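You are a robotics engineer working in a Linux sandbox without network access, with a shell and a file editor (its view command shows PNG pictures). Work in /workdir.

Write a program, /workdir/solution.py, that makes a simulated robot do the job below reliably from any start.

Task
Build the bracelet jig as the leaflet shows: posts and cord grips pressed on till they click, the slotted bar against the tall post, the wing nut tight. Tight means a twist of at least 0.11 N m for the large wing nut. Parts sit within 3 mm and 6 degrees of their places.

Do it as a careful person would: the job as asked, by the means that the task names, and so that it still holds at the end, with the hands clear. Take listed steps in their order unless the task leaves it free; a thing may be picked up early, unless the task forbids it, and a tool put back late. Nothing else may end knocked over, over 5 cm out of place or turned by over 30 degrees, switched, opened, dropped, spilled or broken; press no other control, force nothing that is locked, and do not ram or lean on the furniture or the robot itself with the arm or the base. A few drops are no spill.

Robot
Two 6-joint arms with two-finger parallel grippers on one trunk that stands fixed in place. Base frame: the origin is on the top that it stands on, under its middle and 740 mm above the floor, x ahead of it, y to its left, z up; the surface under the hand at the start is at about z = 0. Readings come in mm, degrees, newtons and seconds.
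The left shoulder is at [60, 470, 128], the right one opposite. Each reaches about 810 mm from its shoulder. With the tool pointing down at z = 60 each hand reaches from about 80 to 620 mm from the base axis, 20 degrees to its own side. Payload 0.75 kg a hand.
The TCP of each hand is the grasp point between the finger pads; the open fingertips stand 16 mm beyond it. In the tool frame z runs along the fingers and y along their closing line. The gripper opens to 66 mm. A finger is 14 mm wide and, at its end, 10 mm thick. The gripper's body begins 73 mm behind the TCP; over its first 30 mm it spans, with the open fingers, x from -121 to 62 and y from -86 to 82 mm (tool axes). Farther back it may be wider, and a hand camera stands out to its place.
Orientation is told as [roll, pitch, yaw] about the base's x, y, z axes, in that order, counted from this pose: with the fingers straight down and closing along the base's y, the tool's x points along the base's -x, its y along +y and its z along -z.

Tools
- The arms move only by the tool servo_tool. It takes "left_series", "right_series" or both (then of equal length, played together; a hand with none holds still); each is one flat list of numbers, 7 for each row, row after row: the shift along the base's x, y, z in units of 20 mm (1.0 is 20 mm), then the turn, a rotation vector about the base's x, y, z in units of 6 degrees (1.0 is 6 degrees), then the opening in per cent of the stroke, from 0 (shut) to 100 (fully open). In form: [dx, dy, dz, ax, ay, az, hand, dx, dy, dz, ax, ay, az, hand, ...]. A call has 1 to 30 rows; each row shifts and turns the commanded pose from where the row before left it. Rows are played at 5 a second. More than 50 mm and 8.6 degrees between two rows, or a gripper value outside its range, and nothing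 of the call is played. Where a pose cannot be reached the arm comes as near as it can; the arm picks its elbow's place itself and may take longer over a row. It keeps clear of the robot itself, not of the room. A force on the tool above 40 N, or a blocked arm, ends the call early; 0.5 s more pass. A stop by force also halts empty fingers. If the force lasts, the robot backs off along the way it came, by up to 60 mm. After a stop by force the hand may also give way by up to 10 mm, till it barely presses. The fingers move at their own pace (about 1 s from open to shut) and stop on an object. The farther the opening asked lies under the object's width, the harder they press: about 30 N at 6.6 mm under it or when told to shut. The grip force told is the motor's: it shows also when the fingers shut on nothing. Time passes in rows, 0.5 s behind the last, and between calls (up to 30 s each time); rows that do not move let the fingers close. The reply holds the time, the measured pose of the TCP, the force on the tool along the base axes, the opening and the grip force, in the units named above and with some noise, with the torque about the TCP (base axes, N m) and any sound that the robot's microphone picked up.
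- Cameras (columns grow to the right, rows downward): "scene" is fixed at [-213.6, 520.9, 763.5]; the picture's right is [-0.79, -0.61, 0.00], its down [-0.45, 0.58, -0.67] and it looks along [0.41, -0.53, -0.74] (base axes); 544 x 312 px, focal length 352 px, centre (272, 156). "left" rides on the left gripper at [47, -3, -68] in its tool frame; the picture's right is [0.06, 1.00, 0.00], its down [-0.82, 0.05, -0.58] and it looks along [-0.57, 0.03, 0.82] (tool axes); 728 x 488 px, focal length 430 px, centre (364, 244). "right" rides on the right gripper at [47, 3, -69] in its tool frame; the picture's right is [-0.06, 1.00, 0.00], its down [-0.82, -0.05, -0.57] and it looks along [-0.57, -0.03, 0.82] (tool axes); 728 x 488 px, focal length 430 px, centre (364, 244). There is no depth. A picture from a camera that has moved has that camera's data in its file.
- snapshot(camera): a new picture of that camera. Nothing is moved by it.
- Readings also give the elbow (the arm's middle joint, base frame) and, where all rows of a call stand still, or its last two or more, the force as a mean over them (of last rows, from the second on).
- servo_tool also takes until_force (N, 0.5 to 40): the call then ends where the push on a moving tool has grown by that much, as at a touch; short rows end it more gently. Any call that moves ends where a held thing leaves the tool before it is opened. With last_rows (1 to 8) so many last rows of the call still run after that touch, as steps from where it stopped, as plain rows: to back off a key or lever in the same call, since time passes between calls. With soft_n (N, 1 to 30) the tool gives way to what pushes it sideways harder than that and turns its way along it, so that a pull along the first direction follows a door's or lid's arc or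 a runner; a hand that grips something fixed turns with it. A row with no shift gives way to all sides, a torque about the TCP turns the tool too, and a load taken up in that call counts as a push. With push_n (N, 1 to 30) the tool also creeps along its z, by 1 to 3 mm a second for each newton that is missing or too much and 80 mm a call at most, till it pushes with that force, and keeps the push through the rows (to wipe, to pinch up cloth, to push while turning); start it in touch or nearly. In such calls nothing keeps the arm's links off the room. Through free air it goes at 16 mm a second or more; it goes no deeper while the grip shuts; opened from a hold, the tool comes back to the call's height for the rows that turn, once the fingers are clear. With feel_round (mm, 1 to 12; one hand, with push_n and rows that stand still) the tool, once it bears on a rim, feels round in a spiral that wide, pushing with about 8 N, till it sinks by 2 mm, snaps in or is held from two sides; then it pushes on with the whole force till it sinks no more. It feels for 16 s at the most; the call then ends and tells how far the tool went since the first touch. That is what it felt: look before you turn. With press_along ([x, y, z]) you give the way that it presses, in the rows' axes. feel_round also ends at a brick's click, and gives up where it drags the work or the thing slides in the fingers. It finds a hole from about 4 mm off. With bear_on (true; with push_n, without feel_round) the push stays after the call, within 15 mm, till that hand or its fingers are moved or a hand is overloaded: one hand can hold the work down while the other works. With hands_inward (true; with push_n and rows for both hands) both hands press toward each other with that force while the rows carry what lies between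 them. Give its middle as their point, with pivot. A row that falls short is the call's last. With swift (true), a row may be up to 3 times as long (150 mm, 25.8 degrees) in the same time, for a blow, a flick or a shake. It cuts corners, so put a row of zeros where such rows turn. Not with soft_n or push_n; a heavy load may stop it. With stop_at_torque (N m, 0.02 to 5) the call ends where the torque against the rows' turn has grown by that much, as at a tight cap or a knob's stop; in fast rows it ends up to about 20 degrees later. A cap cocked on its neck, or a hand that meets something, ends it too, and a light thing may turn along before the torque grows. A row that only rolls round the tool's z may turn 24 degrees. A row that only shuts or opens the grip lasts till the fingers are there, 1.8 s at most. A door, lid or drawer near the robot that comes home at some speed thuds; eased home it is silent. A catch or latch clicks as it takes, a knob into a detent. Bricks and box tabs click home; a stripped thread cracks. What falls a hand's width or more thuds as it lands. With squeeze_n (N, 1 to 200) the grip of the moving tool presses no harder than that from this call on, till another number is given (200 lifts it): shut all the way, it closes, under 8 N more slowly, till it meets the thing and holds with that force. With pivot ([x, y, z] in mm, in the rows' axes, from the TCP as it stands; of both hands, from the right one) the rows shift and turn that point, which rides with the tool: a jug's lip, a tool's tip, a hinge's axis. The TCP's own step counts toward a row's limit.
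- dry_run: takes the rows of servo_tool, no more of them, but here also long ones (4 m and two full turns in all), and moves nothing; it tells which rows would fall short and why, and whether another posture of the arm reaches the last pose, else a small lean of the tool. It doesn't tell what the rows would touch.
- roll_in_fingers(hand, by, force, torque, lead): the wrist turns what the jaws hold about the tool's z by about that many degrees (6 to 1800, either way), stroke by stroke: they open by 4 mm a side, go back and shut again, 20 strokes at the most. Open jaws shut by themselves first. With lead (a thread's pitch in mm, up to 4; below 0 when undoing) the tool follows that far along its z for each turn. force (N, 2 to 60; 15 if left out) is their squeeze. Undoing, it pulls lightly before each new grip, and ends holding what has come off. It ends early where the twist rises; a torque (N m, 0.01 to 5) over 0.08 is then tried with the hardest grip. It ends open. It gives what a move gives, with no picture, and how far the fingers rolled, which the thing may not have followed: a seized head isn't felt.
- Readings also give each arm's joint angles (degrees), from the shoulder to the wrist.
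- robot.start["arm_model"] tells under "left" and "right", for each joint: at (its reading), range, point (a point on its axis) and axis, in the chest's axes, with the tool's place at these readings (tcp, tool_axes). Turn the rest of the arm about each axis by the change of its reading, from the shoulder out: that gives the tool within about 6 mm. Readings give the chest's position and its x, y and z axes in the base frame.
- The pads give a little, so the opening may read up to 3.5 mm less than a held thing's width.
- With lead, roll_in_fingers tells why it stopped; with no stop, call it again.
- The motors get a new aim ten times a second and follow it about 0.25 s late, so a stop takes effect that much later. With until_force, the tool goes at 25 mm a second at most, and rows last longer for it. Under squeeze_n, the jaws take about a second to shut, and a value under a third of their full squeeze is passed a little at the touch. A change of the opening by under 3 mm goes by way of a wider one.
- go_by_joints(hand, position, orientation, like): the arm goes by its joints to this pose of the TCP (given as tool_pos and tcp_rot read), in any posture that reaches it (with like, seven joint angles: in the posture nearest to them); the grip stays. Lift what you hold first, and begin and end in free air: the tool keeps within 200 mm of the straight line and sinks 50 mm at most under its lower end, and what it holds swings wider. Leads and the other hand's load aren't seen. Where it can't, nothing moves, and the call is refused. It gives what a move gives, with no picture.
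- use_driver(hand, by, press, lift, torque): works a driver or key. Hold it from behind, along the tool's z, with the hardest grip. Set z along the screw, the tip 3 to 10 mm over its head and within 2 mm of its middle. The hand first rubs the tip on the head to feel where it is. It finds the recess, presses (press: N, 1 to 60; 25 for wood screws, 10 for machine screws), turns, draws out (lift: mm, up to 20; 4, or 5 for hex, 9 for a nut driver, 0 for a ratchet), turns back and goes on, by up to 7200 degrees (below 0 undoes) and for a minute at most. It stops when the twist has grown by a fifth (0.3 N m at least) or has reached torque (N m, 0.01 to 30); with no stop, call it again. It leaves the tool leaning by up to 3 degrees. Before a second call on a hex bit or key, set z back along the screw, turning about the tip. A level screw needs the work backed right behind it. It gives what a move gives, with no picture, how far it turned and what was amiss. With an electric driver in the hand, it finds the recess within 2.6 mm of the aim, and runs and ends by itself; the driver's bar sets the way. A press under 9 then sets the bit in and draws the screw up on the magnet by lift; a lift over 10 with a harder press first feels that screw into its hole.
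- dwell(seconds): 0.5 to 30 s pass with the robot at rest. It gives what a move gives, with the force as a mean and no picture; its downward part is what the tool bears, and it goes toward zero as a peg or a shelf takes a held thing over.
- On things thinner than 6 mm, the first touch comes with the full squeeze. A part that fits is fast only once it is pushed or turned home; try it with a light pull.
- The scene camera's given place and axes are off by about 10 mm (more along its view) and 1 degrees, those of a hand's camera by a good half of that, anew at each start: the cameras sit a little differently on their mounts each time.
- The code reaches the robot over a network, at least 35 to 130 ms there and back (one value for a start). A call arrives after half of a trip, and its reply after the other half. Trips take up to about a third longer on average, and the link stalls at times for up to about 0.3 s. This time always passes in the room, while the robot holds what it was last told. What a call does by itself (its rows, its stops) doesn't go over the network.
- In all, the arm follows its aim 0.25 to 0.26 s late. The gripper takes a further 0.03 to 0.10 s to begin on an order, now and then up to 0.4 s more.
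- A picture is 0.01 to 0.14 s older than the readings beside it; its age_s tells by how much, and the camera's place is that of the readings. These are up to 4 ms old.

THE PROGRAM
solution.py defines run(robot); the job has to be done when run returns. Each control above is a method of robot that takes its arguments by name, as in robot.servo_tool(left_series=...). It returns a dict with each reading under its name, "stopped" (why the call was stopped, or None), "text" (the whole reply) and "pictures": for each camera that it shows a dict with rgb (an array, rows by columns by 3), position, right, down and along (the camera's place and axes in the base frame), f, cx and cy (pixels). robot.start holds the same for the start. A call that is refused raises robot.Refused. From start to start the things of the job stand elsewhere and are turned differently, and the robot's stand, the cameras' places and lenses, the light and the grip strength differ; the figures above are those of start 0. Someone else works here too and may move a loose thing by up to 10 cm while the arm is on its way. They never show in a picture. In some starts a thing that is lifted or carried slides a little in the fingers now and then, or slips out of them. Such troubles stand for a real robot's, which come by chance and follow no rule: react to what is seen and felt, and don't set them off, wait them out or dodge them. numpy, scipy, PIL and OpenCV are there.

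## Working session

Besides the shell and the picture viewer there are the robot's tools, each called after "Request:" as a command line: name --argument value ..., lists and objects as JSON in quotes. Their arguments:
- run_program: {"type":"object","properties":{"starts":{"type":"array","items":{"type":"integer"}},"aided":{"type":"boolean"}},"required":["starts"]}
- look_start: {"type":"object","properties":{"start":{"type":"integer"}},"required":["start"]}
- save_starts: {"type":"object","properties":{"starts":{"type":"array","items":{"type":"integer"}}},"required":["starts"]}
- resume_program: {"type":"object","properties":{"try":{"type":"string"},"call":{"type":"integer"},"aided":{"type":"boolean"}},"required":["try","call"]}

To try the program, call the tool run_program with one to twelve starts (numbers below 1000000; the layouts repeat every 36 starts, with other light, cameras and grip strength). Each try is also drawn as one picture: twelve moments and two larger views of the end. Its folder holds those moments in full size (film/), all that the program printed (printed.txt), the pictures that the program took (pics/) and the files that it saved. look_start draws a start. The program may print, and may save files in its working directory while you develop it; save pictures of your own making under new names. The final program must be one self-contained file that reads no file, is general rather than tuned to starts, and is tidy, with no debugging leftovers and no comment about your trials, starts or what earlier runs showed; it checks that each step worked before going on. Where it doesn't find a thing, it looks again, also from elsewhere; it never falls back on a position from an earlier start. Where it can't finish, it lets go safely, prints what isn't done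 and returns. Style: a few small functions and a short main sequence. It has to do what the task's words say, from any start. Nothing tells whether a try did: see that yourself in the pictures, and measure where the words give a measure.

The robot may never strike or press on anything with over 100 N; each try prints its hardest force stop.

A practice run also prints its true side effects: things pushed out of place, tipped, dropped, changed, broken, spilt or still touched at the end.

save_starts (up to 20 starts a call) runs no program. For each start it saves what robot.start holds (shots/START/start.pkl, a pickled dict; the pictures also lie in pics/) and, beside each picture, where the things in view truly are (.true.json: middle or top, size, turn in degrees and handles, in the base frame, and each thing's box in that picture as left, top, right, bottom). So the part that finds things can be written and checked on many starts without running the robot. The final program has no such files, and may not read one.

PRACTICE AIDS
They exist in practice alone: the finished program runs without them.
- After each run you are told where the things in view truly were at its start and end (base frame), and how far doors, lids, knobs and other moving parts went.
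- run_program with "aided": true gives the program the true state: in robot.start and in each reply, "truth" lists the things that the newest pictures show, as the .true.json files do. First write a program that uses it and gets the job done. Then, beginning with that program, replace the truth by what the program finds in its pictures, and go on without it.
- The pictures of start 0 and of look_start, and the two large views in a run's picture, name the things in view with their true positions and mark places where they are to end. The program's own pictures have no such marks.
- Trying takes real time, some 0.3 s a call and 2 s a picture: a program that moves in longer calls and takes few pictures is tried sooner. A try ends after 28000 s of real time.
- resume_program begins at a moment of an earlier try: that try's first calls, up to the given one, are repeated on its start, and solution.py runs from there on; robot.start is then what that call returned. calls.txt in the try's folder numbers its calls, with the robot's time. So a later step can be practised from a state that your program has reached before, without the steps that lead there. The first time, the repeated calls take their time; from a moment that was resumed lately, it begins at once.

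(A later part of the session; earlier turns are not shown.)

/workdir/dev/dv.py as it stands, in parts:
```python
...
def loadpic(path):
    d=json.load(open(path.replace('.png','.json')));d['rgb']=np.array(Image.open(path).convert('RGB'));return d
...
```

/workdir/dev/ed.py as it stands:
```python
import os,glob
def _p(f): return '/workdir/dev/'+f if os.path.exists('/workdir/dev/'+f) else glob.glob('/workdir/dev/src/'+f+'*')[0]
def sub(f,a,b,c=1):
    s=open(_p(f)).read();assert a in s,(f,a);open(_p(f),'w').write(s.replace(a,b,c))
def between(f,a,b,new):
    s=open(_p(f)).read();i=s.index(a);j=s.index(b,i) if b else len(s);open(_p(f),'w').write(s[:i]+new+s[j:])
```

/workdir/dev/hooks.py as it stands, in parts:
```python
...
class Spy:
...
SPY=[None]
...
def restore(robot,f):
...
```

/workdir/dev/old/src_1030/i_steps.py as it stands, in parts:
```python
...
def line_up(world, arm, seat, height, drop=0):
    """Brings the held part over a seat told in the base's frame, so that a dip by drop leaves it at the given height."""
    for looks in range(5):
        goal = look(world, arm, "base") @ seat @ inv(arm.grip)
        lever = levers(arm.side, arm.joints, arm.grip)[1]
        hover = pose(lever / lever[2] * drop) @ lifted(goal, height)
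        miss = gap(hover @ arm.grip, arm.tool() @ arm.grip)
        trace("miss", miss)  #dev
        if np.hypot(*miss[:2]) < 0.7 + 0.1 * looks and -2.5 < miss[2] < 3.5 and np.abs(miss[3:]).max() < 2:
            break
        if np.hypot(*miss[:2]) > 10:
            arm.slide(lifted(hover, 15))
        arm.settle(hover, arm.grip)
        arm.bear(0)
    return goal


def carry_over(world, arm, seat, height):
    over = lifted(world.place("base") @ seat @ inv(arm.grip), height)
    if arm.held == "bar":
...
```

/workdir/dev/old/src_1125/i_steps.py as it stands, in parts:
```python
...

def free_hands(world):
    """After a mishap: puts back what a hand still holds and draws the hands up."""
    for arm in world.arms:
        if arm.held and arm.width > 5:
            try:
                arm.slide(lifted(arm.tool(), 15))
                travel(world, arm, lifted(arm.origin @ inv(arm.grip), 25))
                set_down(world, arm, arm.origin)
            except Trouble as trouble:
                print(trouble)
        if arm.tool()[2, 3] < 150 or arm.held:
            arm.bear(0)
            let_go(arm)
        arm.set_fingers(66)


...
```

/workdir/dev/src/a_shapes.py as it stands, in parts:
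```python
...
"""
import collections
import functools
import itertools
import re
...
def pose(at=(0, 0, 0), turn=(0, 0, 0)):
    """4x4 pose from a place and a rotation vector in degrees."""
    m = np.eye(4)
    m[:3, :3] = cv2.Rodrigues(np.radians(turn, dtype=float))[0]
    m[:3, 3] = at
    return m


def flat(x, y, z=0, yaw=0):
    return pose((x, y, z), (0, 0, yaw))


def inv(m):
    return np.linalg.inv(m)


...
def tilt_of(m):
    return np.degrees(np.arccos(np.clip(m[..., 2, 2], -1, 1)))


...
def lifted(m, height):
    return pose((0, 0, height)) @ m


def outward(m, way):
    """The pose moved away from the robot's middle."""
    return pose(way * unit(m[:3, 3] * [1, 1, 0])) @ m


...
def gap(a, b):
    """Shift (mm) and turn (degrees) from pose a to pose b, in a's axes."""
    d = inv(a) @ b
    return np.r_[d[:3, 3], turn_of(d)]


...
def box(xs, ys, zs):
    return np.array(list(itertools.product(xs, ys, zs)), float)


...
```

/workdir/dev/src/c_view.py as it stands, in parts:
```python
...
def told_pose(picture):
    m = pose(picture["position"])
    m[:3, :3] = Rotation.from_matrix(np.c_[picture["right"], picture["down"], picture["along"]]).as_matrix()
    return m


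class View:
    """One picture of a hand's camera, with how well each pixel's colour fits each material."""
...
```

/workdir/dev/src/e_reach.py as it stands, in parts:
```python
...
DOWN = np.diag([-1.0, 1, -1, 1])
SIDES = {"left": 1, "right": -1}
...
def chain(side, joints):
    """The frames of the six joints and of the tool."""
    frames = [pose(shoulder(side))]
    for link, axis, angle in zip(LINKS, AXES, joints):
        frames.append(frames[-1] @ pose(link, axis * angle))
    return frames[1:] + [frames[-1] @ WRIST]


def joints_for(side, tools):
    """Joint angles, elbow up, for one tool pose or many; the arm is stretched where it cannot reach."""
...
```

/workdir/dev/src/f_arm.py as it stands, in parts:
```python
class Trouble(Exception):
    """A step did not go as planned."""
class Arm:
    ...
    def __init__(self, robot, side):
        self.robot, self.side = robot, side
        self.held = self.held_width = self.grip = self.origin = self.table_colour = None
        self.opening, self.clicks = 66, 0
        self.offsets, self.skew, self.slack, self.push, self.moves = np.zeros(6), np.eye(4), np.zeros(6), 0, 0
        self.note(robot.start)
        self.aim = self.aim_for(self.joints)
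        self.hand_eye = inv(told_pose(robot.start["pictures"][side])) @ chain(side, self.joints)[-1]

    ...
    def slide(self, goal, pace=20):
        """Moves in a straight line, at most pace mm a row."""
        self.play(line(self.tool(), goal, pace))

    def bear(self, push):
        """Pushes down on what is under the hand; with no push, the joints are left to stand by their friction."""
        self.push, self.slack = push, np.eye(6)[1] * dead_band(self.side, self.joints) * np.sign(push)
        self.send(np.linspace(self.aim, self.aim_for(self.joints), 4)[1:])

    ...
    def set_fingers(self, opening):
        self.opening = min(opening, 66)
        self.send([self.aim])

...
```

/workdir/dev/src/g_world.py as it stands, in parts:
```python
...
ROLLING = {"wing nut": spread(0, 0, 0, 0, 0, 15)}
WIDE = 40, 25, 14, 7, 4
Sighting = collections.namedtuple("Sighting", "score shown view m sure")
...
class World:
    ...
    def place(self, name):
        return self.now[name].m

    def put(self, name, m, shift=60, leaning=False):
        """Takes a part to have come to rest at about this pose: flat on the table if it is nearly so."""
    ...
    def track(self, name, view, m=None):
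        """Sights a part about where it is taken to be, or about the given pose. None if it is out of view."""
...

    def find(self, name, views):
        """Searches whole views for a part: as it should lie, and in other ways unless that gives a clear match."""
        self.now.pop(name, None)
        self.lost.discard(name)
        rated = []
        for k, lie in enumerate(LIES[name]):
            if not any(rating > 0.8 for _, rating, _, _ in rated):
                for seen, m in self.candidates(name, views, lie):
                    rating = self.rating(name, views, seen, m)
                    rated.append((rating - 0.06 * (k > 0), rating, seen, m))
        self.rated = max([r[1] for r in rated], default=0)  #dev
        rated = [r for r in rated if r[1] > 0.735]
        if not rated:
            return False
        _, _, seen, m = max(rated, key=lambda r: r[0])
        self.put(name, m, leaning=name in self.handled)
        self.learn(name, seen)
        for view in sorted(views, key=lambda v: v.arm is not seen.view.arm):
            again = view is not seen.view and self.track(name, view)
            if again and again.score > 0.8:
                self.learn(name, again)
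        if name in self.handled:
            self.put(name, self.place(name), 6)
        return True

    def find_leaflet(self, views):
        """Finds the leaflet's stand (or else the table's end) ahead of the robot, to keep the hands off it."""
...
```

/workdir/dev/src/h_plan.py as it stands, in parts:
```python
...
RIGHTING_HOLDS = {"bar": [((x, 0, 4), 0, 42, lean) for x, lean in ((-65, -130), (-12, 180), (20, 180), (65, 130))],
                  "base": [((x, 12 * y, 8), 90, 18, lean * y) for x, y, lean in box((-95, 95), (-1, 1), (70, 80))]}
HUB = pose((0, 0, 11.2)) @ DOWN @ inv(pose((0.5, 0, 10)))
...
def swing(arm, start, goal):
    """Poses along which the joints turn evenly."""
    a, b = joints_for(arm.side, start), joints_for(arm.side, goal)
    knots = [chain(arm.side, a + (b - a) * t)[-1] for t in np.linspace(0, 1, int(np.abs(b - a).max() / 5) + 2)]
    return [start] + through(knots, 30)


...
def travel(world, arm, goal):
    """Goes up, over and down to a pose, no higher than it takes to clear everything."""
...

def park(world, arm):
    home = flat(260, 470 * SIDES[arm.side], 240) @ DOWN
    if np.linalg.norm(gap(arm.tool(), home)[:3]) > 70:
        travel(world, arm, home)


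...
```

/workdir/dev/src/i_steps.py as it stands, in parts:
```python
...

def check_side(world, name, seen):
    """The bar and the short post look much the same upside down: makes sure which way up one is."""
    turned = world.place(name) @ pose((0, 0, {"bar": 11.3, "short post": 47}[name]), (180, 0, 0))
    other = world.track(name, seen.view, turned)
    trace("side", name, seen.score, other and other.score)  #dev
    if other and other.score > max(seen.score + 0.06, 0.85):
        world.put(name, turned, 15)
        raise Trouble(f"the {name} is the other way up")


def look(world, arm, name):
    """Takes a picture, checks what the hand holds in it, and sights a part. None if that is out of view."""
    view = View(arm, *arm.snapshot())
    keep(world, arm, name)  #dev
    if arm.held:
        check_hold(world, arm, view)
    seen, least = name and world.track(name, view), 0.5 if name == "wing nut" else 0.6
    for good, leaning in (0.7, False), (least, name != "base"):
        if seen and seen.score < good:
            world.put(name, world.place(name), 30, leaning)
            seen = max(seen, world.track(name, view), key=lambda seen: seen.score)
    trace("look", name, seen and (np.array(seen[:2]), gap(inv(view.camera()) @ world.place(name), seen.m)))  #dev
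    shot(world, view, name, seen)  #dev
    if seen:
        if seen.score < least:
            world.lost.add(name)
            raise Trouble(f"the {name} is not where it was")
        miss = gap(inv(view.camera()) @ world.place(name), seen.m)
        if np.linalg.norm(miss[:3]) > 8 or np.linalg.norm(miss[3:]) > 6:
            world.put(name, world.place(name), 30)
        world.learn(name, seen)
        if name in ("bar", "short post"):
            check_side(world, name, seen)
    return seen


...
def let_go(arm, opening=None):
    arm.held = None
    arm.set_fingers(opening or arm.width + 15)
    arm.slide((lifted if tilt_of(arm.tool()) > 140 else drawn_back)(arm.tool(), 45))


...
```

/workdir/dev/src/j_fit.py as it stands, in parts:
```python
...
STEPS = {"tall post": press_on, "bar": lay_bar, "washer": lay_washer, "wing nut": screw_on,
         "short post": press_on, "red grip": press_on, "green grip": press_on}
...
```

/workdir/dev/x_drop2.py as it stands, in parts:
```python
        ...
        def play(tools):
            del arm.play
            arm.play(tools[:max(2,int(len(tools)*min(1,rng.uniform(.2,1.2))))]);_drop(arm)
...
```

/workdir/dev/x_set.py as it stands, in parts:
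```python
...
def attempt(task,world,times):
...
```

```bash
cd /workdir/dev; cat hooks.py; cat x_set.py; cat t_side.py; cat tr.sh; cat x_few.py
```

```text
import pickle,os,time,json
class Spy:
    def __init__(s,r):
        s.r=r;s.start=r.start;s.Refused=r.Refused;s.log=[];s.out=open('trace.txt','w');s.truth=r.start.get('truth');s.n=0
    def __getattr__(s,name):
        def call(**k):
            rep=getattr(s.r,name)(**k);s.n+=1
            s.log.append((name,k,{**rep,'pictures':{c:{a:b for a,b in p.items() if a!='rgb'} for c,p in rep.get('pictures',{}).items()}}))
            if name=='snapshot': s.truth=rep.get('truth')
            else:
                ex=[x for x in rep['text'].split('\n') if not x.startswith(('left_','right_','chest','time','left joints','right joints','stops so','truth'))]
                sd='left' if 'left_series' in k or k.get('hand')=='left' else 'right'
                if name!='dry_run':
                    ser=np.reshape(k.get(sd+'_series',[0]*7),(-1,7))
                    s.out.write(f"   #{s.n} {name[:5]} {sd[0]} n{len(ser)} d{(ser[:,:3].sum(0)*20).round(1)} {({a:b for a,b in k.items() if 'series' not in a}) or ''} -> {rep[sd+'_tool_pos']} {rep[sd+'_tcp_rot']} F{rep[sd+'_contact_force']} Tz{rep[sd+'_torque'][2]} w{rep[sd+'_grip_width']} {' | '.join(ex)}\n");s.out.flush()
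            return rep
        return call
    def save(s): pickle.dump(s.log,open('calls.pkl','wb'))
SPY=[None]
def trace(*a):
    t=' '.join(str(np.round(x,2)) if isinstance(x,(np.ndarray,float,np.floating)) else str(x) for x in a)
    if SPY[0]: SPY[0].out.write(f'[{SPY[0].n}] '+t+'\n');SPY[0].out.flush()
    else: print(t)
np.set_printoptions(precision=2,suppress=True,linewidth=200)
def overlay(view,bodies,sc=2,crop=True,others=()):
    im=cv2.resize(view.rgb.astype('uint8'),None,fx=sc,fy=sc,interpolation=cv2.INTER_CUBIC);allp=[np.zeros((0,2))]
    for k,(s,m) in enumerate(bodies):
        i,uv,step,sides=visible_edges(view,s,m,[b for j,b in enumerate(bodies) if j!=k]+list(others))
        for a,d in zip(uv,step):
            p,q=((a-d*.25+.5)*sc-.5)*16,((a+d*.25+.5)*sc-.5)*16
            cv2.line(im,tuple(p.astype(int).tolist()),tuple(q.astype(int).tolist()),[(255,0,255),(0,80,255),(0,255,255),(255,255,0)][k%4],1,cv2.LINE_AA,4)
        allp.append(uv)
    if crop and len(np.vstack(allp)):
        allp=np.vstack(allp)*sc;lo=np.maximum(allp.min(0)-25,0).astype(int);hi=(allp.max(0)+25).astype(int);im=im[lo[1]:hi[1],lo[0]:hi[0]]
    return im
def shot(world,view,name,seen):
    if not SPY[0]: return
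    a=view.arm;B=[(world.shapes[name],seen.m if seen else inv(view.camera())@world.place(name))] if name in world.now else []
    if a.held and a.held!=name: B.append((world.shapes[a.held],a.hand_eye@a.grip))
    cv2.imwrite(f'o{SPY[0].n:03d}.jpg',overlay(view,B,1,False,[(view.fingers,a.hand_eye)])[...,::-1],[cv2.IMWRITE_JPEG_QUALITY,92])
    if SPY[0].truth: trace('   truth',' '.join(f"{t['name'][:12]}:{t['centre']}y{t['yaw']}t{t['tilt']}z{t['foot_top_z']}".replace('.0','').replace(' ','') for t in SPY[0].truth if any(k and (k.split()[-1] if 'post' not in k else k.split()[0]) in t['name'] for k in (name,a.held)) ))
def _st(o): return {k:v for k,v in o.__dict__.items() if k not in('robot','reply')}
def keep(world,arm,name):
    if SPY[0]: checkpoint(world,dict(side=arm.side,name=name,pic=sum(c[0]=='snapshot' for c in SPY[0].log),truth=SPY[0].truth))
def checkpoint(world,look=None):
    if not SPY[0]: return
    d=dict(arms=[_st(a) for a in world.arms],
      stays=[{**s.__dict__,'sightings':[[world.arms.index(x[0]),*x[1:]] for x in s.sightings]} for s in world.stays],now={k:world.stays.index(v) for k,v in world.now.items()},
      rest={k:v for k,v in world.__dict__.items() if k not in('shapes','arms','stays','now','last')},n=SPY[0].n,time=max(a.reply['time'] for a in world.arms))
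    if look: return pickle.dump({**d,**look},open(f'lk{SPY[0].n:03d}.pkl','wb'))
    pickle.dump(d,open(f'ck{SPY[0].n:03d}.pkl','wb'));trace('CHECKPOINT',*[np.r_[a.offsets,gap(np.eye(4),a.skew)].round(1) for a in world.arms])
def restore(robot,f):
    d=pickle.load(open(f,'rb'));arms=[]
    for s in d['arms']:
        a=Arm.__new__(Arm);a.slack=np.zeros(6);a.push=0;a.moves=5;a.held_width=0;a.__dict__.update(s);a.robot=robot;a.reply=robot and robot.start;arms.append(a)
    w=World.__new__(World);w.__dict__.update(d['rest']);w.arms=arms;w.shapes=dict(SHAPES);w.stays=[]
    w.join('base',np.eye(4));w.__dict__.setdefault('clicked',set());w.__dict__.setdefault('lost',set());w.__dict__.setdefault('handled',{k[0] for k in w.tried})
    for s in d['stays']:
        t=Stay.__new__(Stay);t.__dict__.update(s);t.sightings=[[arms[x[0]],*x[1:]] for x in s['sightings']];w.stays.append(t)
    w.now={k:w.stays[i] for k,i in d['now'].items()}
    if robot and robot is SPY[0]: robot.n=d['n']
    return w

def _force(world,name,rel,grasps,up,more=None):
    keep_=GRASPS[name];GRASPS[name]=grasps
    try:
        spots,tight=free_spots(world,name,np.eye(4),30)
        c=hold_costs(world,name,world.place(name)[None])+hold_costs(world,name,lifted(spots@rel,up))+3*tight[:,None]
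        if np.isinf(c.min()): print('cannot set up',name,end='; ');return
        i,hold=cheapest(c);arm=pick(world,name,hold)
        travel(world,arm,lifted(spots[i]@rel@inv(arm.grip),25));arm.slide(lifted(spots[i]@rel@inv(arm.grip),up))
        if more is not None: arm.slide(lifted(spots[i]@more@inv(arm.grip),up+18),pace=8)
        arm.held=None;arm.set_fingers(arm.width+20);arm.slide(drawn_back(arm.tool(),50))
    finally: GRASPS[name]=keep_
    world.did.add(name);raise Trouble('test: upset '+name)
_rb,_lb,_co=right_base,lay_bar,carry_over
def right_base(world):
    if 'base' not in world.__dict__.setdefault('did',set()):
        _force(world,'base',flat(0,21)@tipped('base',(57,0,0)),[g for g in GRASPS['base'] if g.fitting],14,flat(0,21)@tipped('base',(76,0,0)))
        world.did.add('base')
    _rb(world)
def lay_bar2(world,name):
    if 'dowel' not in world.did:
        world.did.add('dowel');spots,tight=free_spots(world,'bar',np.eye(4),30)
        G=[Grasp(flat(65,0,8.5)@pose(turn=(0,50,0))@flat(0,0,0,f)@DOWN@inv(pose(PINCH)),42,False) for f in(0,180)]
        K=GRASPS['bar'];GRASPS['bar']=G;nxt=hold_costs(world,'bar',spots).min(1);GRASPS['bar']=K
        c=hold_costs(world,'bar',world.place('bar')[None])+hold_costs(world,'bar',spots)+(tight+nxt)[:,None]+np.array([0 if g.width<10 else np.inf for g in K*2])
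        i,hold=cheapest(c)
        if np.isfinite(c.min()): shift(world,'bar',hold,spots[i],spots[i])
    if 'bar' not in world.did:
        G=[Grasp(flat(65,0,8.5)@pose(turn=(0,50,0))@flat(0,0,0,f)@DOWN@inv(pose(PINCH)),42,False) for f in(0,180)]
        _force(world,'bar',flat(190,0)@tipped('bar',(0,-105,0)),G,2)
        world.did.add('bar')
    _lb(world,name)
def carry_over(world,arm,seat,height):
    _co(world,arm,seat,height)
    if 0:
        world.did.add('near');look(world,arm,'base');y=(inv(world.place('base'))@arm.tool()@arm.grip)[1,3]
        arm.settle(world.place('base')@flat(14,np.sign(y)*47,45)@inv(arm.grip));arm.set_fingers(56);arm.set_fingers(0);raise Trouble('test: bar beside base')
STEPS['bar']=lay_bar2
class Enough(BaseException): pass
def _stop(world,name): raise Enough
STEPS['washer']=_stop
def attempt(task,world,times):
    bad=0
    for _ in range(14):
        try: return task(world)
        except Enough: print('bar laid');return
        except Exception as trouble:
            trace("TROUBLE", trouble if isinstance(trouble, Trouble) else __import__("traceback").format_exc());print(str(trouble)[:44],end='; ')
            world.troubled=1;checkpoint(world);del world.troubled
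            bad+=('test' not in str(trouble))*(1+5*('not found' in str(trouble) or 'no way' in str(trouble)))
            if bad>5: return
exec(open('/workdir/dev/dv.py').read())
trace=lambda *a:None
out=[]
for d in sorted(glob.glob('/workdir/runs/06[1-8]*')):
    files=sorted(glob.glob(d+'/pics/*.png'))[3:]
    if not os.path.exists(d+'/trace.txt'): continue
    for n in re.findall(r'\[(\d+)\] look bar',open(d+'/trace.txt').read()):
        f=f'{d}/lk{int(n):03d}.pkl';L=pickle.load(open(f,'rb'));w=restore(None,f);a=w.arms[L['side']=='right']
        if L['pic']>len(files): continue
        v=View(a,a.joints,loadpic(files[L['pic']-1]));s=w.track('bar',v)
        if not s or s.score<.6: continue
        w.learn('bar',s);m=w.place('bar');o=w.track('bar',v,m@pose((0,0,11.3),(180,0,0)))
        t=[x['tilt'] for x in L['truth'] or [] if 'bar' in x['name']]
        out.append((round(o.score-s.score,3),round(s.score,2),round(float(tilt_of(m)),1),t,d[-12:],n))
out.sort();print(len(out),np.percentile([o[0] for o in out],[0,5,50,90]));[print(o) for o in out[-14:]]
#!/bin/bash
# usage: tr.sh run from_call to_call [v]
d=$(ls -d /workdir/runs/$1* | tail -1); grep -v -e "  try" -e "  rating" $d/trace.txt | sed -e 's/array(//g' -e 's/np.float64//g' -e 's/  */ /g' -e 's/\[ /[/g' -e 's/, / /g' -e 's/ servo//' | awk -v a=${2:-0} -v b=${3:-99999} -v v=$4 '{n=$1; gsub(/[^0-9]/,"",n); if(n+0>=a && n+0<=b && (v!="" || $1 !~ /^#/ || $0 ~ /heard|stop|short by/)) print}' | cut -c1-${W:-200}

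def attempt(task,world,times):
    last=collections.Counter()
    for _ in range(times+10):
        try: return task(world)
        except Exception as trouble:
            trace("TROUBLE", trouble if isinstance(trouble, Trouble) else __import__("traceback").format_exc());print(str(trouble)[:70])
            world.troubled=1;checkpoint(world);del world.troubled
            last[len(world.done)]+=1+2*('not found' in str(trouble) or 'no way' in str(trouble))
            if last[len(world.done)]>3 or 'no way' in str(trouble) or not isinstance(trouble,Trouble): return
```

```bash
cd /workdir/dev; grep -n -E "TROUBLE|shift|option|found base|found bar|grip |UPSET|slip" ../runs/070_start230/printed.txt | cut -c1-170 | head -50; ls ../runs/070_start222 | head -30
```

```text
calls.txt
ck028.pkl
ck043.pkl
ck075.pkl
ck093.pkl
ck120.pkl
ck141.pkl
ck156.pkl
ck216.pkl
ck265.pkl
ck302.pkl
ck308.pkl
ck345.pkl
ck351.pkl
ck388.pkl
ck394.pkl
ck431.pkl
ck454.pkl
film
film.png
lk031.pkl
lk033.pkl
lk038.pkl
lk077.pkl
lk079.pkl
lk083.pkl
lk085.pkl
lk093.pkl
lk095.pkl
lk097.pkl
```

```bash
cd /workdir/dev; grep -E "TROUBLE|shift|option|found base|found bar|grip |held|truth" ../runs/070_start230/trace.txt | cut -c1-170 | head -30; echo; grep -E "TROUBLE|shift|option|found bar|side|rating bar" ../runs/070_start222/trace.txt | cut -c1-150 | head -50; cat dv.py
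```

```text
[28] found bar [284.95 135.63  -0.   -41.12   0.01] 0.88
[28] found base [125.32 109.76   0.01 -83.44   0.04] 0.95
[28]   try red grip 2 0.81 [137.79 294.71] [0.94 1.  ]
[28]   try red grip 3 0.74 [137.37 295.43] [0.94 1.  ]
[28]   try red grip 0 0.66 [138.13 295.18] [0.94 0.42]
[28]   try red grip 4 0.57 [138.73 292.94] [0.96 0.55]
[28]   try red grip 1 0.56 [137.6  292.92] [0.82 0.78]
[28]   try red grip 4 0.52 [137.13 308.44] [0.62 0.49]
[28]   rating red grip [137.9  294.51   0.  ] 0.0 [0.94 0.82 0.94]
[28]   rating red grip [137.54 295.23   0.  ] 0.0 [0.94 0.81 0.94]
[28]   rating red grip [138.55 293.98   0.  ] 0.0 [0.88 0.82 0.92 0.94]
[28] found red grip [137.85 294.35  -0.01  55.35   0.  ] 0.91
[28]   try green grip 5 0.78 [ 167.22 -250.5 ] [0.9  0.99]
[28]   try green grip 8 0.77 [ 169.39 -252.26] [0.88 1.  ]
[28]   try green grip 7 0.74 [ 168.   -250.65] [0.88 1.  ]
[28]   try green grip 6 0.72 [ 166.74 -251.86] [0.92 1.  ]
[28]   try green grip 5 0.36 [ 166.64 -254.62] [0.55 0.99]
[28]   try green grip 6 0.32 [ 177.07 -258.38] [0.92 1.  ]
[28]   rating green grip [ 167.62 -251.89    0.  ] 0.0 [0.92 0.9  0.88 0.86]
[28]   rating green grip [ 167.55 -251.97    0.  ] 0.0 [0.92 0.9  0.88 0.86]
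[28]   rating green grip [ 167.24 -251.9     0.  ] 0.0 [0.9  0.92 0.88 0.89]
[28] found green grip [ 167.64 -251.25   -0.01   57.51    0.  ] 0.9
[28] option base left 4 42 180.0 179.94
[33]    truth ruledjigba:[123,109,27]y-83t0z[0,54]
[36]    truth ruledjigba:[123,109,27]y-83t0z[0,54]
[39] grip 41.0 [-0.31  0.26  0.72 -0.1   0.07 -0.11]
[41] held base [0.85 0.85 0.85] [-0.09 -0.15 -0.48 -0.29  0.09 -0.07]
[41]    truth ruledjigba:[123,113,48]y-83t0z[20,76]
   #42 servo l n30 d[ -3.9 -15.5  42.2]  -> [120.5, 94.3, 103.1] [9.9, 28.2, 8.2] F[-0.1, -1.0, -0.5] Tz-0.06 w0.1 stopped in row 30 (left hand): the held thing left the 
[42] TROUBLE the left arm was stopped: stopped in row 30 (left hand): the held thing left the tool; the commanded pose is now the measured one

[28]   rating bar [221.06 132.95   0.  ] 0.0 [0.96 0.97 0.94 0.96]
[28]   rating bar [220.93 136.35   0.  ] 0.0 [0.96 0.97 0.96 0.96]
[28]   rating bar [218.53 136.76   0.  ] 0.0 [0.94 0.87 0.96 0.96]
[28] found bar [ 221.06  143.11   -0.   -100.      0.02] 0.97
[28] option base right 9 42 160.0 159.97
[43] TROUBLE test: upset base
[75] shift base 71 [160.   0.   0.] -30.0 0.0
[75] option base right 25 42 180.0 180.0
[93] option tall post right 36 18 180.0 179.99
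[120] shift bar 44 [260. 210.   0.] -120.0 0.0
[120] option bar left 44 8.2 180.0 179.99
[125] side bar 0.96 0.97
[127] side bar 0.94 0.97
[141] side bar 0.94 0.96
[141] option bar left 1 42 130.0 130.02
[143] side bar 0.94 0.0
[146] side bar 0.89 0.0
[156] TROUBLE test: upset bar
[216]   rating bar [187.83 121.37   5.73] 6.67 [0.9  0.88 0.84 0.91 0.8 ]
[216]   rating bar [187.1  120.22   6.93] 4.19 [0.85 0.9  0.83 0.91 0.8 ]
[216]   rating bar [209.57 106.37   5.15] 4.26 [0.84 0.7  0.78 0.72 0.7 ]
[216] found bar [187.01 119.87   6.04 149.74   3.99] 0.9
[216] option bar left 5 42 180.0 176.01
[221] side bar 0.98 0.98
[223] side bar 0.95 0.96
[265] TROUBLE the base is not where it was
[308] TROUBLE the base is not where it was
[351] TROUBLE the base is not where it was
[394] TROUBLE the base is not where it was
import pickle,json,glob,os,sys,time
os.environ['OMP_NUM_THREADS']='1';os.environ['OPENBLAS_NUM_THREADS']='1'
for f in sorted(glob.glob('/workdir/dev/src/*.py'))+['/workdir/dev/hooks.py']: exec(compile(open(f).read(),f,'exec'))
cv2.setNumThreads(1)
from PIL import Image
def loadpic(path):
    d=json.load(open(path.replace('.png','.json')));d['rgb']=np.array(Image.open(path).convert('RGB'));return d
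def sheet(ims,out='/workdir/dev/m.png',W=1600):
    x=y=h=0;pos=[]
    for i in ims:
        if x+i.shape[1]>W and x: x=0;y+=h;h=0
        pos.append((x,y));x+=i.shape[1]+2;h=max(h,i.shape[0]+2)
    im=Image.new('RGB',(W,y+h))
    for i,p in zip(ims,pos): im.paste(Image.fromarray(np.ascontiguousarray(i)),p)
    im.save(out)
NAMES={'ruled jig base':'base','slotted jig bar':'bar','nylon washer':'washer','tall jig post':'tall post','large wing nut':'wing nut','short jig post':'short post','hardware rest':'rest','jig leaflet':'leaflet'}
def truth_poses(things,start=0):
    out={}
    for t in things:
        n=NAMES.get(t['name'])
        if t['name']=='cord grip': n='red grip' if (t['centre'][1]>0)!=(start%36 in(7,23)) else 'green grip'
        if n: out[n]=flat(t['centre'][0],t['centre'][1],t['foot_top_z'][0],t['yaw'])
    return out
```

```bash
cd /workdir/dev; ls ../runs/070_start222/pics | grep png | tr '\n' ' '; grep -n snapshot ../runs/070_start222/calls.txt | sed -n '25,50p' | cut -c1-60 | tr '\n' ';'; grep -E "found bar|TROUBLE" ../runs/070_start232/trace.txt ../runs/069*/trace.txt ../runs/068*/trace.txt | grep -E "found bar" | awk '{print $1,$0}' | sed -e 's/  */ /g' | cut -d' ' -f2- | grep -v "\[28\]" | cut -c9-110
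```

```text
000_left.png 000_right.png 000_scene.png 006_left.png 009_left.png 012_left.png 016_left.png 019_left.png 027_right.png 029_right.png 032_right.png 036_right.png 039_right.png 043_right.png 045_right.png 051_right.png 070_left.png 072_left.png 075_left.png 079_left.png 081_left.png 088_right.png 090_right.png 092_right.png 096_right.png 098_right.png 101_right.png 103_right.png 107_right.png 110_right.png 119_right.png 121_right.png 123_right.png 129_right.png 131_right.png 136_right.png 141_right.png 149_right.png 155_left.png 157_left.png 161_left.png 164_left.png 172_left.png 175_left.png 178_left.png 183_left.png 196_left.png 198_left.png 200_left.png 203_left.png 206_left.png 211_right.png 214_right.png 216_right.png 219_right.png 221_right.png 228_left.png 230_left.png 232_left.png 235_left.png 238_left.png 240_left.png 246_right.png 248_right.png 250_right.png 253_right.png 255_right.png 261_left.png 263_left.png 271_left.png 275_left.png 279_left.png 281_left.png 291_right.png 292_right.png 297_left.png 307_right.png 308_right.png 317_left.png 319_left.png 321_left.png 324_left.png 326_left.png 332_right.png 334_right.png 336_right.png 339_right.png 341_right.png 348_left.png 353_right.png 354_right.png 363_left.png 365_left.png 367_left.png 370_left.png 372_left.png 378_right.png 380_right.png 382_right.png 385_right.png 387_right.png 394_left.png 399_right.png 400_right.png 409_left.png 411_left.png 413_left.png 416_left.png 418_left.png 423_right.png 425_right.png 428_right.png 431_right.png 433_right.png 440_left.png 445_right.png 446_right.png 454_left.png 456_left.png 458_left.png 462_left.png 464_left.png 469_right.png 471_right.png 473_right.png 476_right.png 478_right.png 485_left.png 489_right.png 490_right.png 495_left.png 508_right.png 509_right.png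 79:79 253.0 s snapshot;83:83 259.1 s snapshot;85:85 265.5 s snapshot;93:93 281.7 s snapshot;95:95 289.1 s snapshot;97:97 291.8 s snapshot;102:102 299.9 s snapshot;104:104 306.2 s snapshot;108:108 312.4 s snapshot;113:113 320.1 s snapshot;120:120 334.1 s snapshot;125:125 353.0 s snapshot;127:127 355.7 s snapshot;131:131 362.0 s snapshot;133:133 365.5 s snapshot;141:141 381.6 s snapshot;143:143 388.7 s snapshot;146:146 393.1 s snapshot;151:151 401.1 s snapshot;162:162 440.0 s snapshot;164:164 444.6 s snapshot;166:166 449.8 s snapshot;169:169 459.1 s snapshot;171:171 462.7 s snapshot;176:176 484.3 s snapshot;178:178 488.8 s snapshot;070_start232/trace.txt:[29] found bar [291.98 157.7 -0. 68.88 0.02] 0.98
070_start232/trace.txt:[414] found bar [110.28 91.29 5.22 149.97 3.29] 0.91
069_start220/trace.txt:[209] found bar [210.85 -49.7 0. -14.83 0. ] 0.94
069_start222/trace.txt:[206] found bar [197.66 30.84 0. -29.19 0. ] 0.94
069_start228/trace.txt:[184] found bar [261.85 145.54 4.73 90.06 4.09] 0.94
069_start228/trace.txt:[319] found bar [201.03 124.99 0. -96.61 0. ] 0.97
069_start230/trace.txt:[198] found bar [174.83 73.62 0. 88.26 0. ] 0.97
068_start216/trace.txt:[29] found bar [123.71 62.2 0.01 -71.73 0.08] 0.97
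068_start216/trace.txt:[234] found bar [139.1 57.87 0. -82.51 0. ] 0.97
068_start216/trace.txt:[315] found bar [ 208.8 69.45 0. -119.13 0. ] 0.97
068_start216/trace.txt:[362] found bar False 0.58
068_start216/trace.txt:[389] found bar [ 208.67 68.62 0. -119.18 0. ] 0.94
068_start216/trace.txt:[483] found bar [195.54 -21.34 0. -31.01 0. ] 0.81
068_start216/trace.txt:[590] found bar [235.65 178.99 0. 149.23 0. ] 0.94
068_start216/trace.txt:[665] found bar [231.37 162.15 0. 124.15 0. ] 0.96
068_start218/trace.txt:[187] found bar [250.95 28.86 0. 8.6 0. ] 0.97
068_start218/trace.txt:[265] found bar [174.2 -72.46 8.26 -78.38 5.6 ] 0.91
068_start220/trace.txt:[185] found bar [178.95 -36.19 0. -15.65 0. ] 0.95
068_start220/trace.txt:[282] found bar [199.14 -11.49 0. 66.47 0. ] 0.96
068_start220/trace.txt:[360] found bar [225.77 38.63 20.32 -16.45 12.7 ] 0.96
068_start220/trace.txt:[439] found bar [224.25 75.45 0. 101.53 0. ] 0.97
068_start222/trace.txt:[174] found bar [202.37 60.19 0. -43.73 0. ] 0.95
068_start222/trace.txt:[251] found bar [199.9 61.46 0. -43.5 0. ] 0.95
068_start222/trace.txt:[330] found bar [198.22 44. 0. -30.98 0. ] 0.96
068_start222/trace.txt:[419] found bar [207.65 5.75 0. -21.74 0. ] 0.96
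068_start222/trace.txt:[532] found bar [ 156.15 198.3 0. -165.03 0. ] 0.95
068_start224/trace.txt:[194] found bar [224.11 95.77 0. 167.19 0. ] 0.94
068_start224/trace.txt:[268] found bar [182.04 99.9 0. 114.18 0. ] 0.97
068_start224/trace.txt:[364] found bar [127.41 -24.94 23.12 -80.88 14.7 ] 0.94
068_start224/trace.txt:[439] found bar [155.82 -2.42 6.03 17.23 4.09] 0.94
068_start226/trace.txt:[85] found bar [177.35 239.06 0. -89.9 0. ] 0.98
068_start226/trace.txt:[162] found bar [194.67 191.18 0. -69.03 0. ] 0.97
068_start226/trace.txt:[238] found bar [245.05 63.14 0. -13.51 0. ] 0.97
068_start226/trace.txt:[314] found bar [255.67 34.54 0. 2.24 0. ] 0.89
068_start226/trace.txt:[432] found bar [246.23 33.21 0. 4.83 0. ] 0.97
068_start228/trace.txt:[143] found bar [299.59 195.43 0. 73.22 0. ] 0.89
068_start228/trace.txt:[238] found bar [252.59 119.38 17.56 11.88 10.93] 0.87
068_start228/trace.txt:[313] found bar [259.56 45.73 0. -65.41 0. ] 0.96
068_start228/trace.txt:[413] found bar [255.33 47.59 0. -66.32 0. ] 0.96
068_start228/trace.txt:[487] found bar [114.51 34.96 -1.96 -74.63 5.2 ] 0.97
```

```bash
cd /workdir/dev; cat > t_side2.py <<'E'
exec(open('/workdir/dev/dv.py').read())
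trace=lambda *a:None
def survey_views(d,w,n,count=10):
    log=pickle.load(open(d+'/calls.pkl','rb')) if os.path.exists(d+'/calls.pkl') else None
    snaps=[int(l.split()[0]) for l in open(d+'/calls.txt') if 'snapshot' in l]
    files=sorted(glob.glob(d+'/pics/*.png'))[3:];k=sum(s<=n for s in snaps);out=[]
    st={s:loadpic(f'{d}/pics/000_{s}.png') for s in SIDES}
    for f in files[k-count:k]:
        p=loadpic(f);a=w.arms['right' in f.split('/')[-1]]
        tool=told_pose(p)@NOM[d,a.side];a.held=None;a.width=66
        out.append(View(a,joints_for(a.side,tool),p))
    return out
NOM={}
def nominal(d,w):
    for f in sorted(glob.glob(d+'/lk*.pkl')):
        L=pickle.load(open(f,'rb'));s=L['side']
        if (d,s) in NOM: continue
        files=sorted(glob.glob(d+'/pics/*.png'))[3:];p=loadpic(files[L['pic']-1])
        NOM[d,s]=inv(told_pose(p))@chain(s,L['arms'][s=='right']['joints'])[-1]
if __name__=='__main__':
  for r,n in [('070_start222',216),('070_start232',414),('069_start228',184),('068_start224',439),('068_start218',265),('068_start220',360),('068_start228',487),('068_start228',238),('068_start224',364),('068_start222',174),('068_start226',162)]:
    d='/workdir/runs/'+r;f=f'{d}/ck{n:03d}.pkl'
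    if not os.path.exists(f): print(r,n,'none');continue
    w=restore(None,f);nominal(d,w)
    if len([k for k in NOM if k[0]==d])<2: print('skip');continue
    V=survey_views(d,w,n);m=w.place('bar');o=m@pose((0,0,11.3),(180,0,0));res=[]
    for v in V:
        s=w.track('bar',v);t=s and w.track('bar',v,o)
        if s and t and max(s.score,t.score)>.6: res.append(f'{s.score:.2f}/{t.score:.2f}({s.shown:.1f})')
    print(r,n,round(float(tilt_of(m)),1),*res)
E
time python3 t_side2.py
```

```text
070_start222 216 4.0 0.90/0.97(1.0) 0.88/0.98(0.8) 0.74/0.81(0.9) 0.83/0.97(0.6) 0.88/0.90(0.8) 0.80/0.80(0.7) 0.96/0.96(0.3)
070_start232 414 3.3 0.99/0.99(0.5) 0.97/0.96(0.4) 0.92/0.95(0.6) 0.95/0.99(1.0) 0.96/0.95(0.5) 0.88/0.96(0.6)
069_start228 184 4.1 0.93/0.93(0.7) 0.92/0.97(1.0) 0.92/0.96(0.7) 0.95/0.96(0.3)
068_start224 439 4.1 0.89/0.97(0.7) 0.90/0.98(0.7) 0.99/0.99(0.6) 0.90/0.95(0.8) 0.70/0.78(0.5) 0.85/0.85(0.3) 0.98/0.98(0.6)
068_start218 265 5.6 0.87/0.86(1.0) 0.94/0.94(0.5) 0.87/0.87(0.4) 0.92/0.94(1.0) 0.93/0.94(0.5) 0.87/0.87(0.8) 0.98/0.99(0.1) 0.86/0.88(1.0)
068_start220 360 12.7 0.96/0.98(1.0) 0.86/0.87(0.8) 0.98/0.98(0.5) 0.93/0.94(0.8) 0.97/0.94(0.5) 0.96/0.96(0.2)
068_start228 487 5.2 0.94/0.94(0.8) 0.93/0.93(0.4) 0.97/0.98(1.0) 0.98/0.98(0.6) 0.97/0.98(0.9)
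068_start228 238 10.9 0.95/0.93(1.0) 0.98/0.97(0.1) 0.95/0.96(0.9) 0.95/0.95(0.6) 0.94/0.94(0.4)
068_start224 364 14.7 0.85/0.95(0.8) 0.93/0.94(0.7) 0.95/0.95(0.1) 0.95/0.95(0.6) 0.88/0.95(1.0) 0.63/0.97(0.3) 0.90/0.97(1.0)
068_start222 174 0.0 0.97/0.98(1.0) 0.86/0.86(0.3) 0.87/0.86(1.0) 0.96/0.96(0.3) 0.96/0.96(0.6) 0.95/0.95(0.9) 0.91/0.92(0.5)
068_start226 162 0.0 0.93/0.93(0.9) 0.97/0.97(0.8) 0.97/0.96(1.0) 0.98/0.98(0.5) 0.94/0.96(0.5) 0.98/0.98(0.2) 0.95/0.82(0.4)
real	0m34.365s
user	0m26.673s
sys	0m3.166s
```

```bash
cd /workdir/dev; cat x_res.py; cat build.py; for s in 224 226 230 232; do echo == $s; grep -E "TROUBLE|shift|option|found base" ../runs/070_start$s/trace.txt | cut -c1-130 | head -12; ls ../runs/070_start$s/ck*.pkl | sed 's/.*ck//' | head -6 | tr '\n' ' '; done
```

```text
def run(robot):
    robot = SPY[0] = Spy(robot)
    world = restore(robot,'/workdir/runs/055_start173/ck129.pkl');_ts=take_stock
    def once(w): globals()['take_stock']=_ts
    if not world.__dict__.pop('troubled',0):
        globals()['take_stock']=once
        _fh=free_hands
        def once2(w): globals()['free_hands']=_fh
        globals()['free_hands']=once2
    attempt(build, world, 10)
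    attempt(withdraw, world, 3)
    print("Not done:",[name for name in STEPS if name not in world.done])
import glob,sys,re
src=''.join(open(f).read() for f in sorted(glob.glob('/workdir/dev/src/*.py')))
if 'dev' in sys.argv: src+='\n'+open('/workdir/dev/hooks.py').read()+'\n'+''.join(open(f).read() for f in sys.argv[2:])
else: src=''.join(l for l in src.splitlines(True) if not l.rstrip().endswith('#dev'))
compile(src,'solution.py','exec');open('/workdir/solution.py','w').write(src);print(len(src.splitlines()),'lines')
== 224
[28] found base [ 88.79  50.16   0.02 -89.98   0.03] 0.93
[28] option base left 0 42 160.0 159.98
[47] TROUBLE the left arm was stopped: out of reach
[51] TROUBLE the left arm was stopped: out of reach
[55] TROUBLE the left arm was stopped: out of reach
[59] TROUBLE the left arm was stopped: out of reach
[63] TROUBLE the left arm was stopped: out of reach
[67] TROUBLE the left arm was stopped: out of reach
[71] TROUBLE the left arm was stopped: out of reach
[75] TROUBLE the left arm was stopped: out of reach
[79] TROUBLE the left arm was stopped: out of reach
[83] TROUBLE the left arm was stopped: out of reach
028.pkl 047.pkl 051.pkl 055.pkl 059.pkl 063.pkl == 226
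[28] found base [242.42 -14.09  -0.01  -0.56   0.04] 0.96
[28] option base right 4 42 180.0 179.96
[43] TROUBLE test: upset base
[48] TROUBLE the right arm has no free way
[53] TROUBLE the right arm has no free way
[58] TROUBLE the right arm was stopped: out of reach
[63] TROUBLE the right arm was stopped: out of reach
[68] TROUBLE the right arm was stopped: out of reach
[73] TROUBLE the right arm was stopped: out of reach
[78] TROUBLE the right arm was stopped: out of reach
[83] TROUBLE the right arm was stopped: out of reach
[88] TROUBLE the right arm was stopped: out of reach
028.pkl 043.pkl 048.pkl 053.pkl 058.pkl 063.pkl == 230
[28] found base [125.32 109.76   0.01 -83.44   0.04] 0.95
[28] option base left 4 42 180.0 179.94
[42] TROUBLE the left arm was stopped: stopped in row 30 (left hand): the held thing left the tool; the commanded pose is now the 
[72] found base [88.56 92.76 20.9  -4.47 90.  ] 0.92
[72] shift base 43 [135. 150.   0.] -60.0 0.0
[72] option base left 43 18 110.0 160.0
[83] TROUBLE the left arm was stopped: stopped in row 3 (left hand): the force on the tool passed its limit at 41 N (the readings 
[113] found base [52.54 99.98 20.9  -4.17 90.  ] 0.78
[113] shift base 43 [135.  30.   0.] 60.0 0.0
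[113] option base left 43 18 110.0 160.0
[124] TROUBLE the left arm was stopped: stopped in row 3 (left hand): the force on the tool passed its limit at 47 N (the readings
[154] shift base 43 [135. 150.   0.] -60.0 0.0
028.pkl 042.pkl 072.pkl 083.pkl 113.pkl 124.pkl == 232
[29] found base [  51.48 -192.62    0.    102.45    0.01] 0.96
[29] option base right 4 42 180.0 179.98
[39] TROUBLE the right arm was stopped: stopped in row 23 (right hand): the held thing left the tool; the commanded pose is now th
[71] found base [  72.6  -116.12    0.     37.      0.  ] 0.96
[71] option base right 5 42 180.0 180.0
[87] TROUBLE test: upset base
[119] found base [  99.82 -119.87   20.9    37.38   90.  ] 0.94
[119] shift base 81 [160. -90.   0.] -150.0 0.0
[119] option base right 35 18 110.0 160.0
[125] TROUBLE the right arm was stopped: stopped in row 5 (right hand): the force on the tool passed its limit at 40 N (the readin
[157] shift base 89 [185. -60.   0.] -150.0 0.0
[157] option base right 43 18 110.0 160.01
029.pkl 039.pkl 071.pkl 087.pkl 119.pkl 125.pkl 
```

```bash
cd /workdir/dev; python3 - <<'E'
from ed import *
# A: which way up
sub('g_','''    def find(self, name, views):''','''    def turn_over(self, name, views):
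        """Some parts look much the same upside down: takes one to lie the other way up if the views fit that better."""
        turned = self.place(name) @ pose((0, 0, THICKNESS[name]), (180, 0, 0))
        pairs = [(self.track(name, view), self.track(name, view, turned)) for view in views]
        gain = sum(sorted(b.score - a.score for a, b in pairs if a and b and b.score > 0.85)[-2:])
        trace("side", name, gain)  #dev
        if gain > 0.065:
            self.put(name, turned, 15)
        return gain > 0.065

    def find(self, name, views):''')
sub('g_','''            self.put(name, self.place(name), 6)
        return True
''','''            self.put(name, self.place(name), 6)
            if name == "bar":
                self.turn_over(name, views)
''')
sub('g_','''        if not rated:
            return False
''','''        if not rated:
            return
''')
sub('g_','''WIDE = 40,''','''THICKNESS = {"bar": 11.3, "short post": 47}
WIDE = 40,''')
between('i_','def check_side','def look(','')
sub('i_','''        if name in ("bar", "short post"):
            check_side(world, name, seen)
''','''        if name in THICKNESS and world.turn_over(name, [view]):
            raise Trouble(f"the {name} is the other way up")
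''')
# C
sub('h_','''[((x, 12 * y, 8), 90, 18, lean * y) for x, y, lean in box((-95, 95), (-1, 1), (70, 80))]''','''[((x, 13 * side, 5.5), 90, 18, 80 * side) for x in (-95, 95) for side in (-1, 1)]''')
# B
sub('i_','''    arm.held = None
    arm.set_fingers(opening or arm.width + 15)
    arm.slide((lifted if tilt_of(arm.tool()) > 140 else drawn_back)(arm.tool(), 45))
''','''    leave, arm.held = drawn_back if arm.held and tilt_of(arm.tool()) < 140 else lifted, None
    arm.set_fingers(opening or arm.width + 15)
    arm.slide(leave(arm.tool(), 45))
''')
sub('h_','''def park(world, arm):
    home = flat(260, 470 * SIDES[arm.side], 240) @ DOWN
    if np.linalg.norm(gap(arm.tool(), home)[:3]) > 70:
        travel(world, arm, home)
''','''def park(world, arm):
    if np.linalg.norm(gap(arm.tool(), arm.home)[:3]) > 70:
        travel(world, arm, arm.home)
''')
sub('f_','''        self.robot, self.side = robot, side
''','''        self.robot, self.side, self.home = robot, side, flat(260, 470 * SIDES[side], 240) @ DOWN
''')
sub('j_','''def free_hands(world):''','''def rise(arm):
    """Lets go and draws the hand up; where the arm cannot go that way, outward, or else a little toward its home."""
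    ways = (lambda: let_go(arm, 48 if arm.width < 16 else None), lambda: arm.slide(lifted(outward(arm.tool(), 40), 20)),
            lambda: arm.play(swing(arm, arm.tool(), arm.home)[1:4]))
    arm.bear(0)
    for way in ways:
        with contextlib.suppress(Trouble):
            return way()


def free_hands(world):''')
sub('j_','''            arm.bear(0)
            try:
                let_go(arm, 48 if arm.width < 16 else None)
            except Trouble:
                arm.slide(lifted(outward(arm.tool(), 40), 20))
''','''            rise(arm)
''')
sub('a_','import collections\n','import collections\nimport contextlib\n')
E
sed -i "s/a.held_width=0;/a.held_width=0;a.home=flat(260,470*SIDES[s['side']],240)@DOWN;/" hooks.py
grep -n "def look(" -B4 src/i_steps.py; grep -n "\.find(" src/*.py *.py | head; sed -n '/#4[2-9] /p;/#5[0-1] /p' ../runs/070_start224/trace.txt | cut -c1-260
```

```text
67-        raise Trouble(f"the {arm.held} slipped")
68-    arm.grip = inv(arm.hand_eye) @ seen
69-
70-
71:def look(world, arm, name):
src/i_steps.py:50:            world.find(name, views)
t_find.py:21:        else: w.find(n,views);R[n]=w.rated
t_l2.py:6:    for k in['bar','base','rest','red grip','green grip']: w.find(k,views)
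t_leaf.py:7:    for k in['bar','base']: w.find(k,views)
t_nut.py:7:    for k in['bar','base','rest','red grip','green grip','tall post','short post','washer']: w.find(k,views)
t_ref.py:17:    t=time.time();print(w.find(name,V),time.time()-t);m=w.place(name);print(apply(m,SHAPES[name].point).mean(0),tilt_of(m),yaw_of(m))
t_show.py:8:        if k!=n: w.find(k,views)
t_tint.py:5:    for k in['bar','base','rest','red grip','green grip']: w.find(k,views)
   #42 servo l n30 d[ 7.2 27.1 52.9]  -> [96.9, 74.5, 114.9] [3.6, 22.5, -3.6] F[-3.0, 8.7, -2.0] Tz0.07 w41.0 
   #43 servo l n25 d[ 27.2  19.9 -60.2]  -> [123.7, 93.8, 57.8] [59.8, -11.9, 73.9] F[-2.1, 4.6, 2.5] Tz-0.17 w41.0 
   #44 servo l n5 d[ 0.8 -7.4 -8.2]  -> [125.4, 88.0, 48.8] [59.1, -11.1, 74.4] F[-3.1, 7.9, 2.5] Tz-0.18 w41.0 
   #45 servo l n8 d[10.9  3.2 11.9]  -> [138.1, 86.9, 70.2] [76.7, -5.3, 72.5] F[-1.8, 6.1, 16.2] Tz0.18 w41.0 
   #46 servo l n5 d[ 0. -0.  0.]  -> [138.1, 86.7, 70.5] [76.7, -5.4, 72.6] F[-1.0, 2.1, -0.2] Tz0.02 w60.9 
   #47 servo l n7 d[ 45.8 -16.   11.8]  -> [169.1, 75.4, 71.5] [77.3, -5.5, 71.7] F[-4.0, 5.9, 4.3] Tz-0.1 w60.9 left hand out of reach, approached as far as the arm can: row 3 (row 3: joint 5 at its end (1 is at the shoulder); short by 10.0 mm and 0.0 degrees
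   #48 servo l n7 d[0. 0. 0.]  -> [169.1, 75.3, 71.5] [77.4, -5.5, 71.8] F[-5.1, 5.8, 6.1] Tz-0.02 w60.9 
   #49 servo l n5 d[0. 0. 0.]  -> [169.1, 75.3, 71.6] [77.4, -5.5, 71.7] F[-2.6, 2.6, 0.1] Tz0.12 w65.9 
   #50 servo l n7 d[ 41.8 -14.    6.5]  -> [168.9, 74.9, 72.0] [77.5, -5.4, 71.8] F[-4.6, 6.1, 2.4] Tz0.06 w65.9 left hand out of reach, approached as far as the arm can: row 1 (row 1: joint 5 at its end (1 is at the shoulder); short by 16.0 mm and 1.0 degrees
   #51 servo l n7 d[37.6 17.  24.7]  -> [170.7, 76.1, 71.9] [77.5, -5.1, 72.0] F[6.3, -13.0, -1.9] Tz-0.08 w65.9 left hand out of reach, approached as far as the arm can: row 1 (row 1: joint 5 at its end (1 is at the shoulder); short by 11.0 mm and 0.0 degrees
```

```bash
cd /workdir/dev; cat > x_res2.py <<'E'

class Enough(BaseException): pass
def _stop(world,name): raise Enough
def run(robot):
    robot = SPY[0] = Spy(robot)
    f,step=open('/workdir/dev/res.txt').read().split('|')
    STEPS[step.strip()]=_stop
    world = restore(robot,f);world.__dict__.pop('troubled',0)
    try: attempt(build, world, 5)
    except Enough: print('enough')
    attempt(withdraw, world, 3)
E
echo "/workdir/runs/070_start230/ck042.pkl|tall post" > res.txt; python3 build.py dev x_res2.py
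```

```text
1812 lines
```

Request:
resume_program --try "070_start230" --call 42 --aided true

```text
start 230: the program ran to its end; ended at 404 s after 83 calls; force stops 0; side effects: none; picture: runs/071_start230/film.png
truly, at the start (base frame, mm): ruled jig base middle [123.0, 109.0, 27.0], turned -83.0 degrees; slotted jig bar middle [287.0, 137.0, 12.0], turned -41.0 degrees; nylon washer middle [230.0, -103.0, 18.0], turned -90.0 degrees; tall jig post middle [308.0, -64.0, 29.0], turned -69.0 degrees; large wing nut middle [240.0, 10.0, 8.0], turned 178.0 degrees; short jig post middle [34.0, 115.0, 23.0], turned -38.0 degrees; cord grip middle [135.0, 294.0, 12.0], turned -124.0 degrees; cord grip middle [169.0, -251.0, 12.0], turned 58.0 degrees; sealed paste pot middle [550.0, 550.0, 42.0], turned -90.0 degrees; masking tape roll middle [570.0, 450.0, 12.0], turned -90.0 degrees; hardware rest middle [230.0, -130.0, 8.0], turned -90.0 degrees
truly, at the end (base frame, mm): ruled jig base middle [112.0, -89.0, 27.0], turned -90.0 degrees; slotted jig bar middle [287.0, 137.0, 12.0], turned -41.0 degrees; nylon washer middle [230.0, -103.0, 18.0], turned -90.0 degrees; tall jig post middle [308.0, -64.0, 29.0], turned -69.0 degrees; large wing nut middle [240.0, 10.0, 8.0], turned 178.0 degrees; short jig post middle [34.0, 115.0, 23.0], turned -38.0 degrees; cord grip middle [135.0, 294.0, 12.0], turned -124.0 degrees; cord grip middle [169.0, -251.0, 12.0], turned 58.0 degrees; masking tape roll middle [570.0, 450.0, 12.0], turned -90.0 degrees; hardware rest middle [230.0, -130.0, 8.0], turned -90.0 degrees
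enough
```

```bash
cd /workdir/dev; grep -E "TROUBLE|shift|option|found base|grip [0-9]|held|truth" ../runs/071_start230/trace.txt | cut -c1-150 | head -30; echo "/workdir/runs/070_start232/ck087.pkl|tall post" > res.txt
```

```text
[72] found base [ 90.18 101.36  18.51   4.29  11.77] 0.87
[99] shift base 22 [110. -90.   0.] -90.0 0.0
[99] option base left 22 42 170.0 171.76
[103]    truth ruledjigba:[93,97,44]y6t12z[0,89]
[105]    truth ruledjigba:[93,97,44]y6t12z[0,89]
[107] grip 40.9 [ 0.47 -0.16  1.38  0.16  0.08  0.36]
[109] held base [0.81 0.81 0.81] [ 0.11 -0.02 -0.48  0.11 -0.1  -0.14]
[109]    truth ruledjigba:[93,97,66]y6t12z[22,111]
[111] held base [0.84 0.84 0.84] [ 0.19 -0.02 -0.04 -0.06  0.05 -0.01]
[111]    truth ruledjigba:[107,-94,51]y-89t0z[24,78]
[118]    truth ruledjigba:[112,-89,27]y-90t0z[0,54]
```

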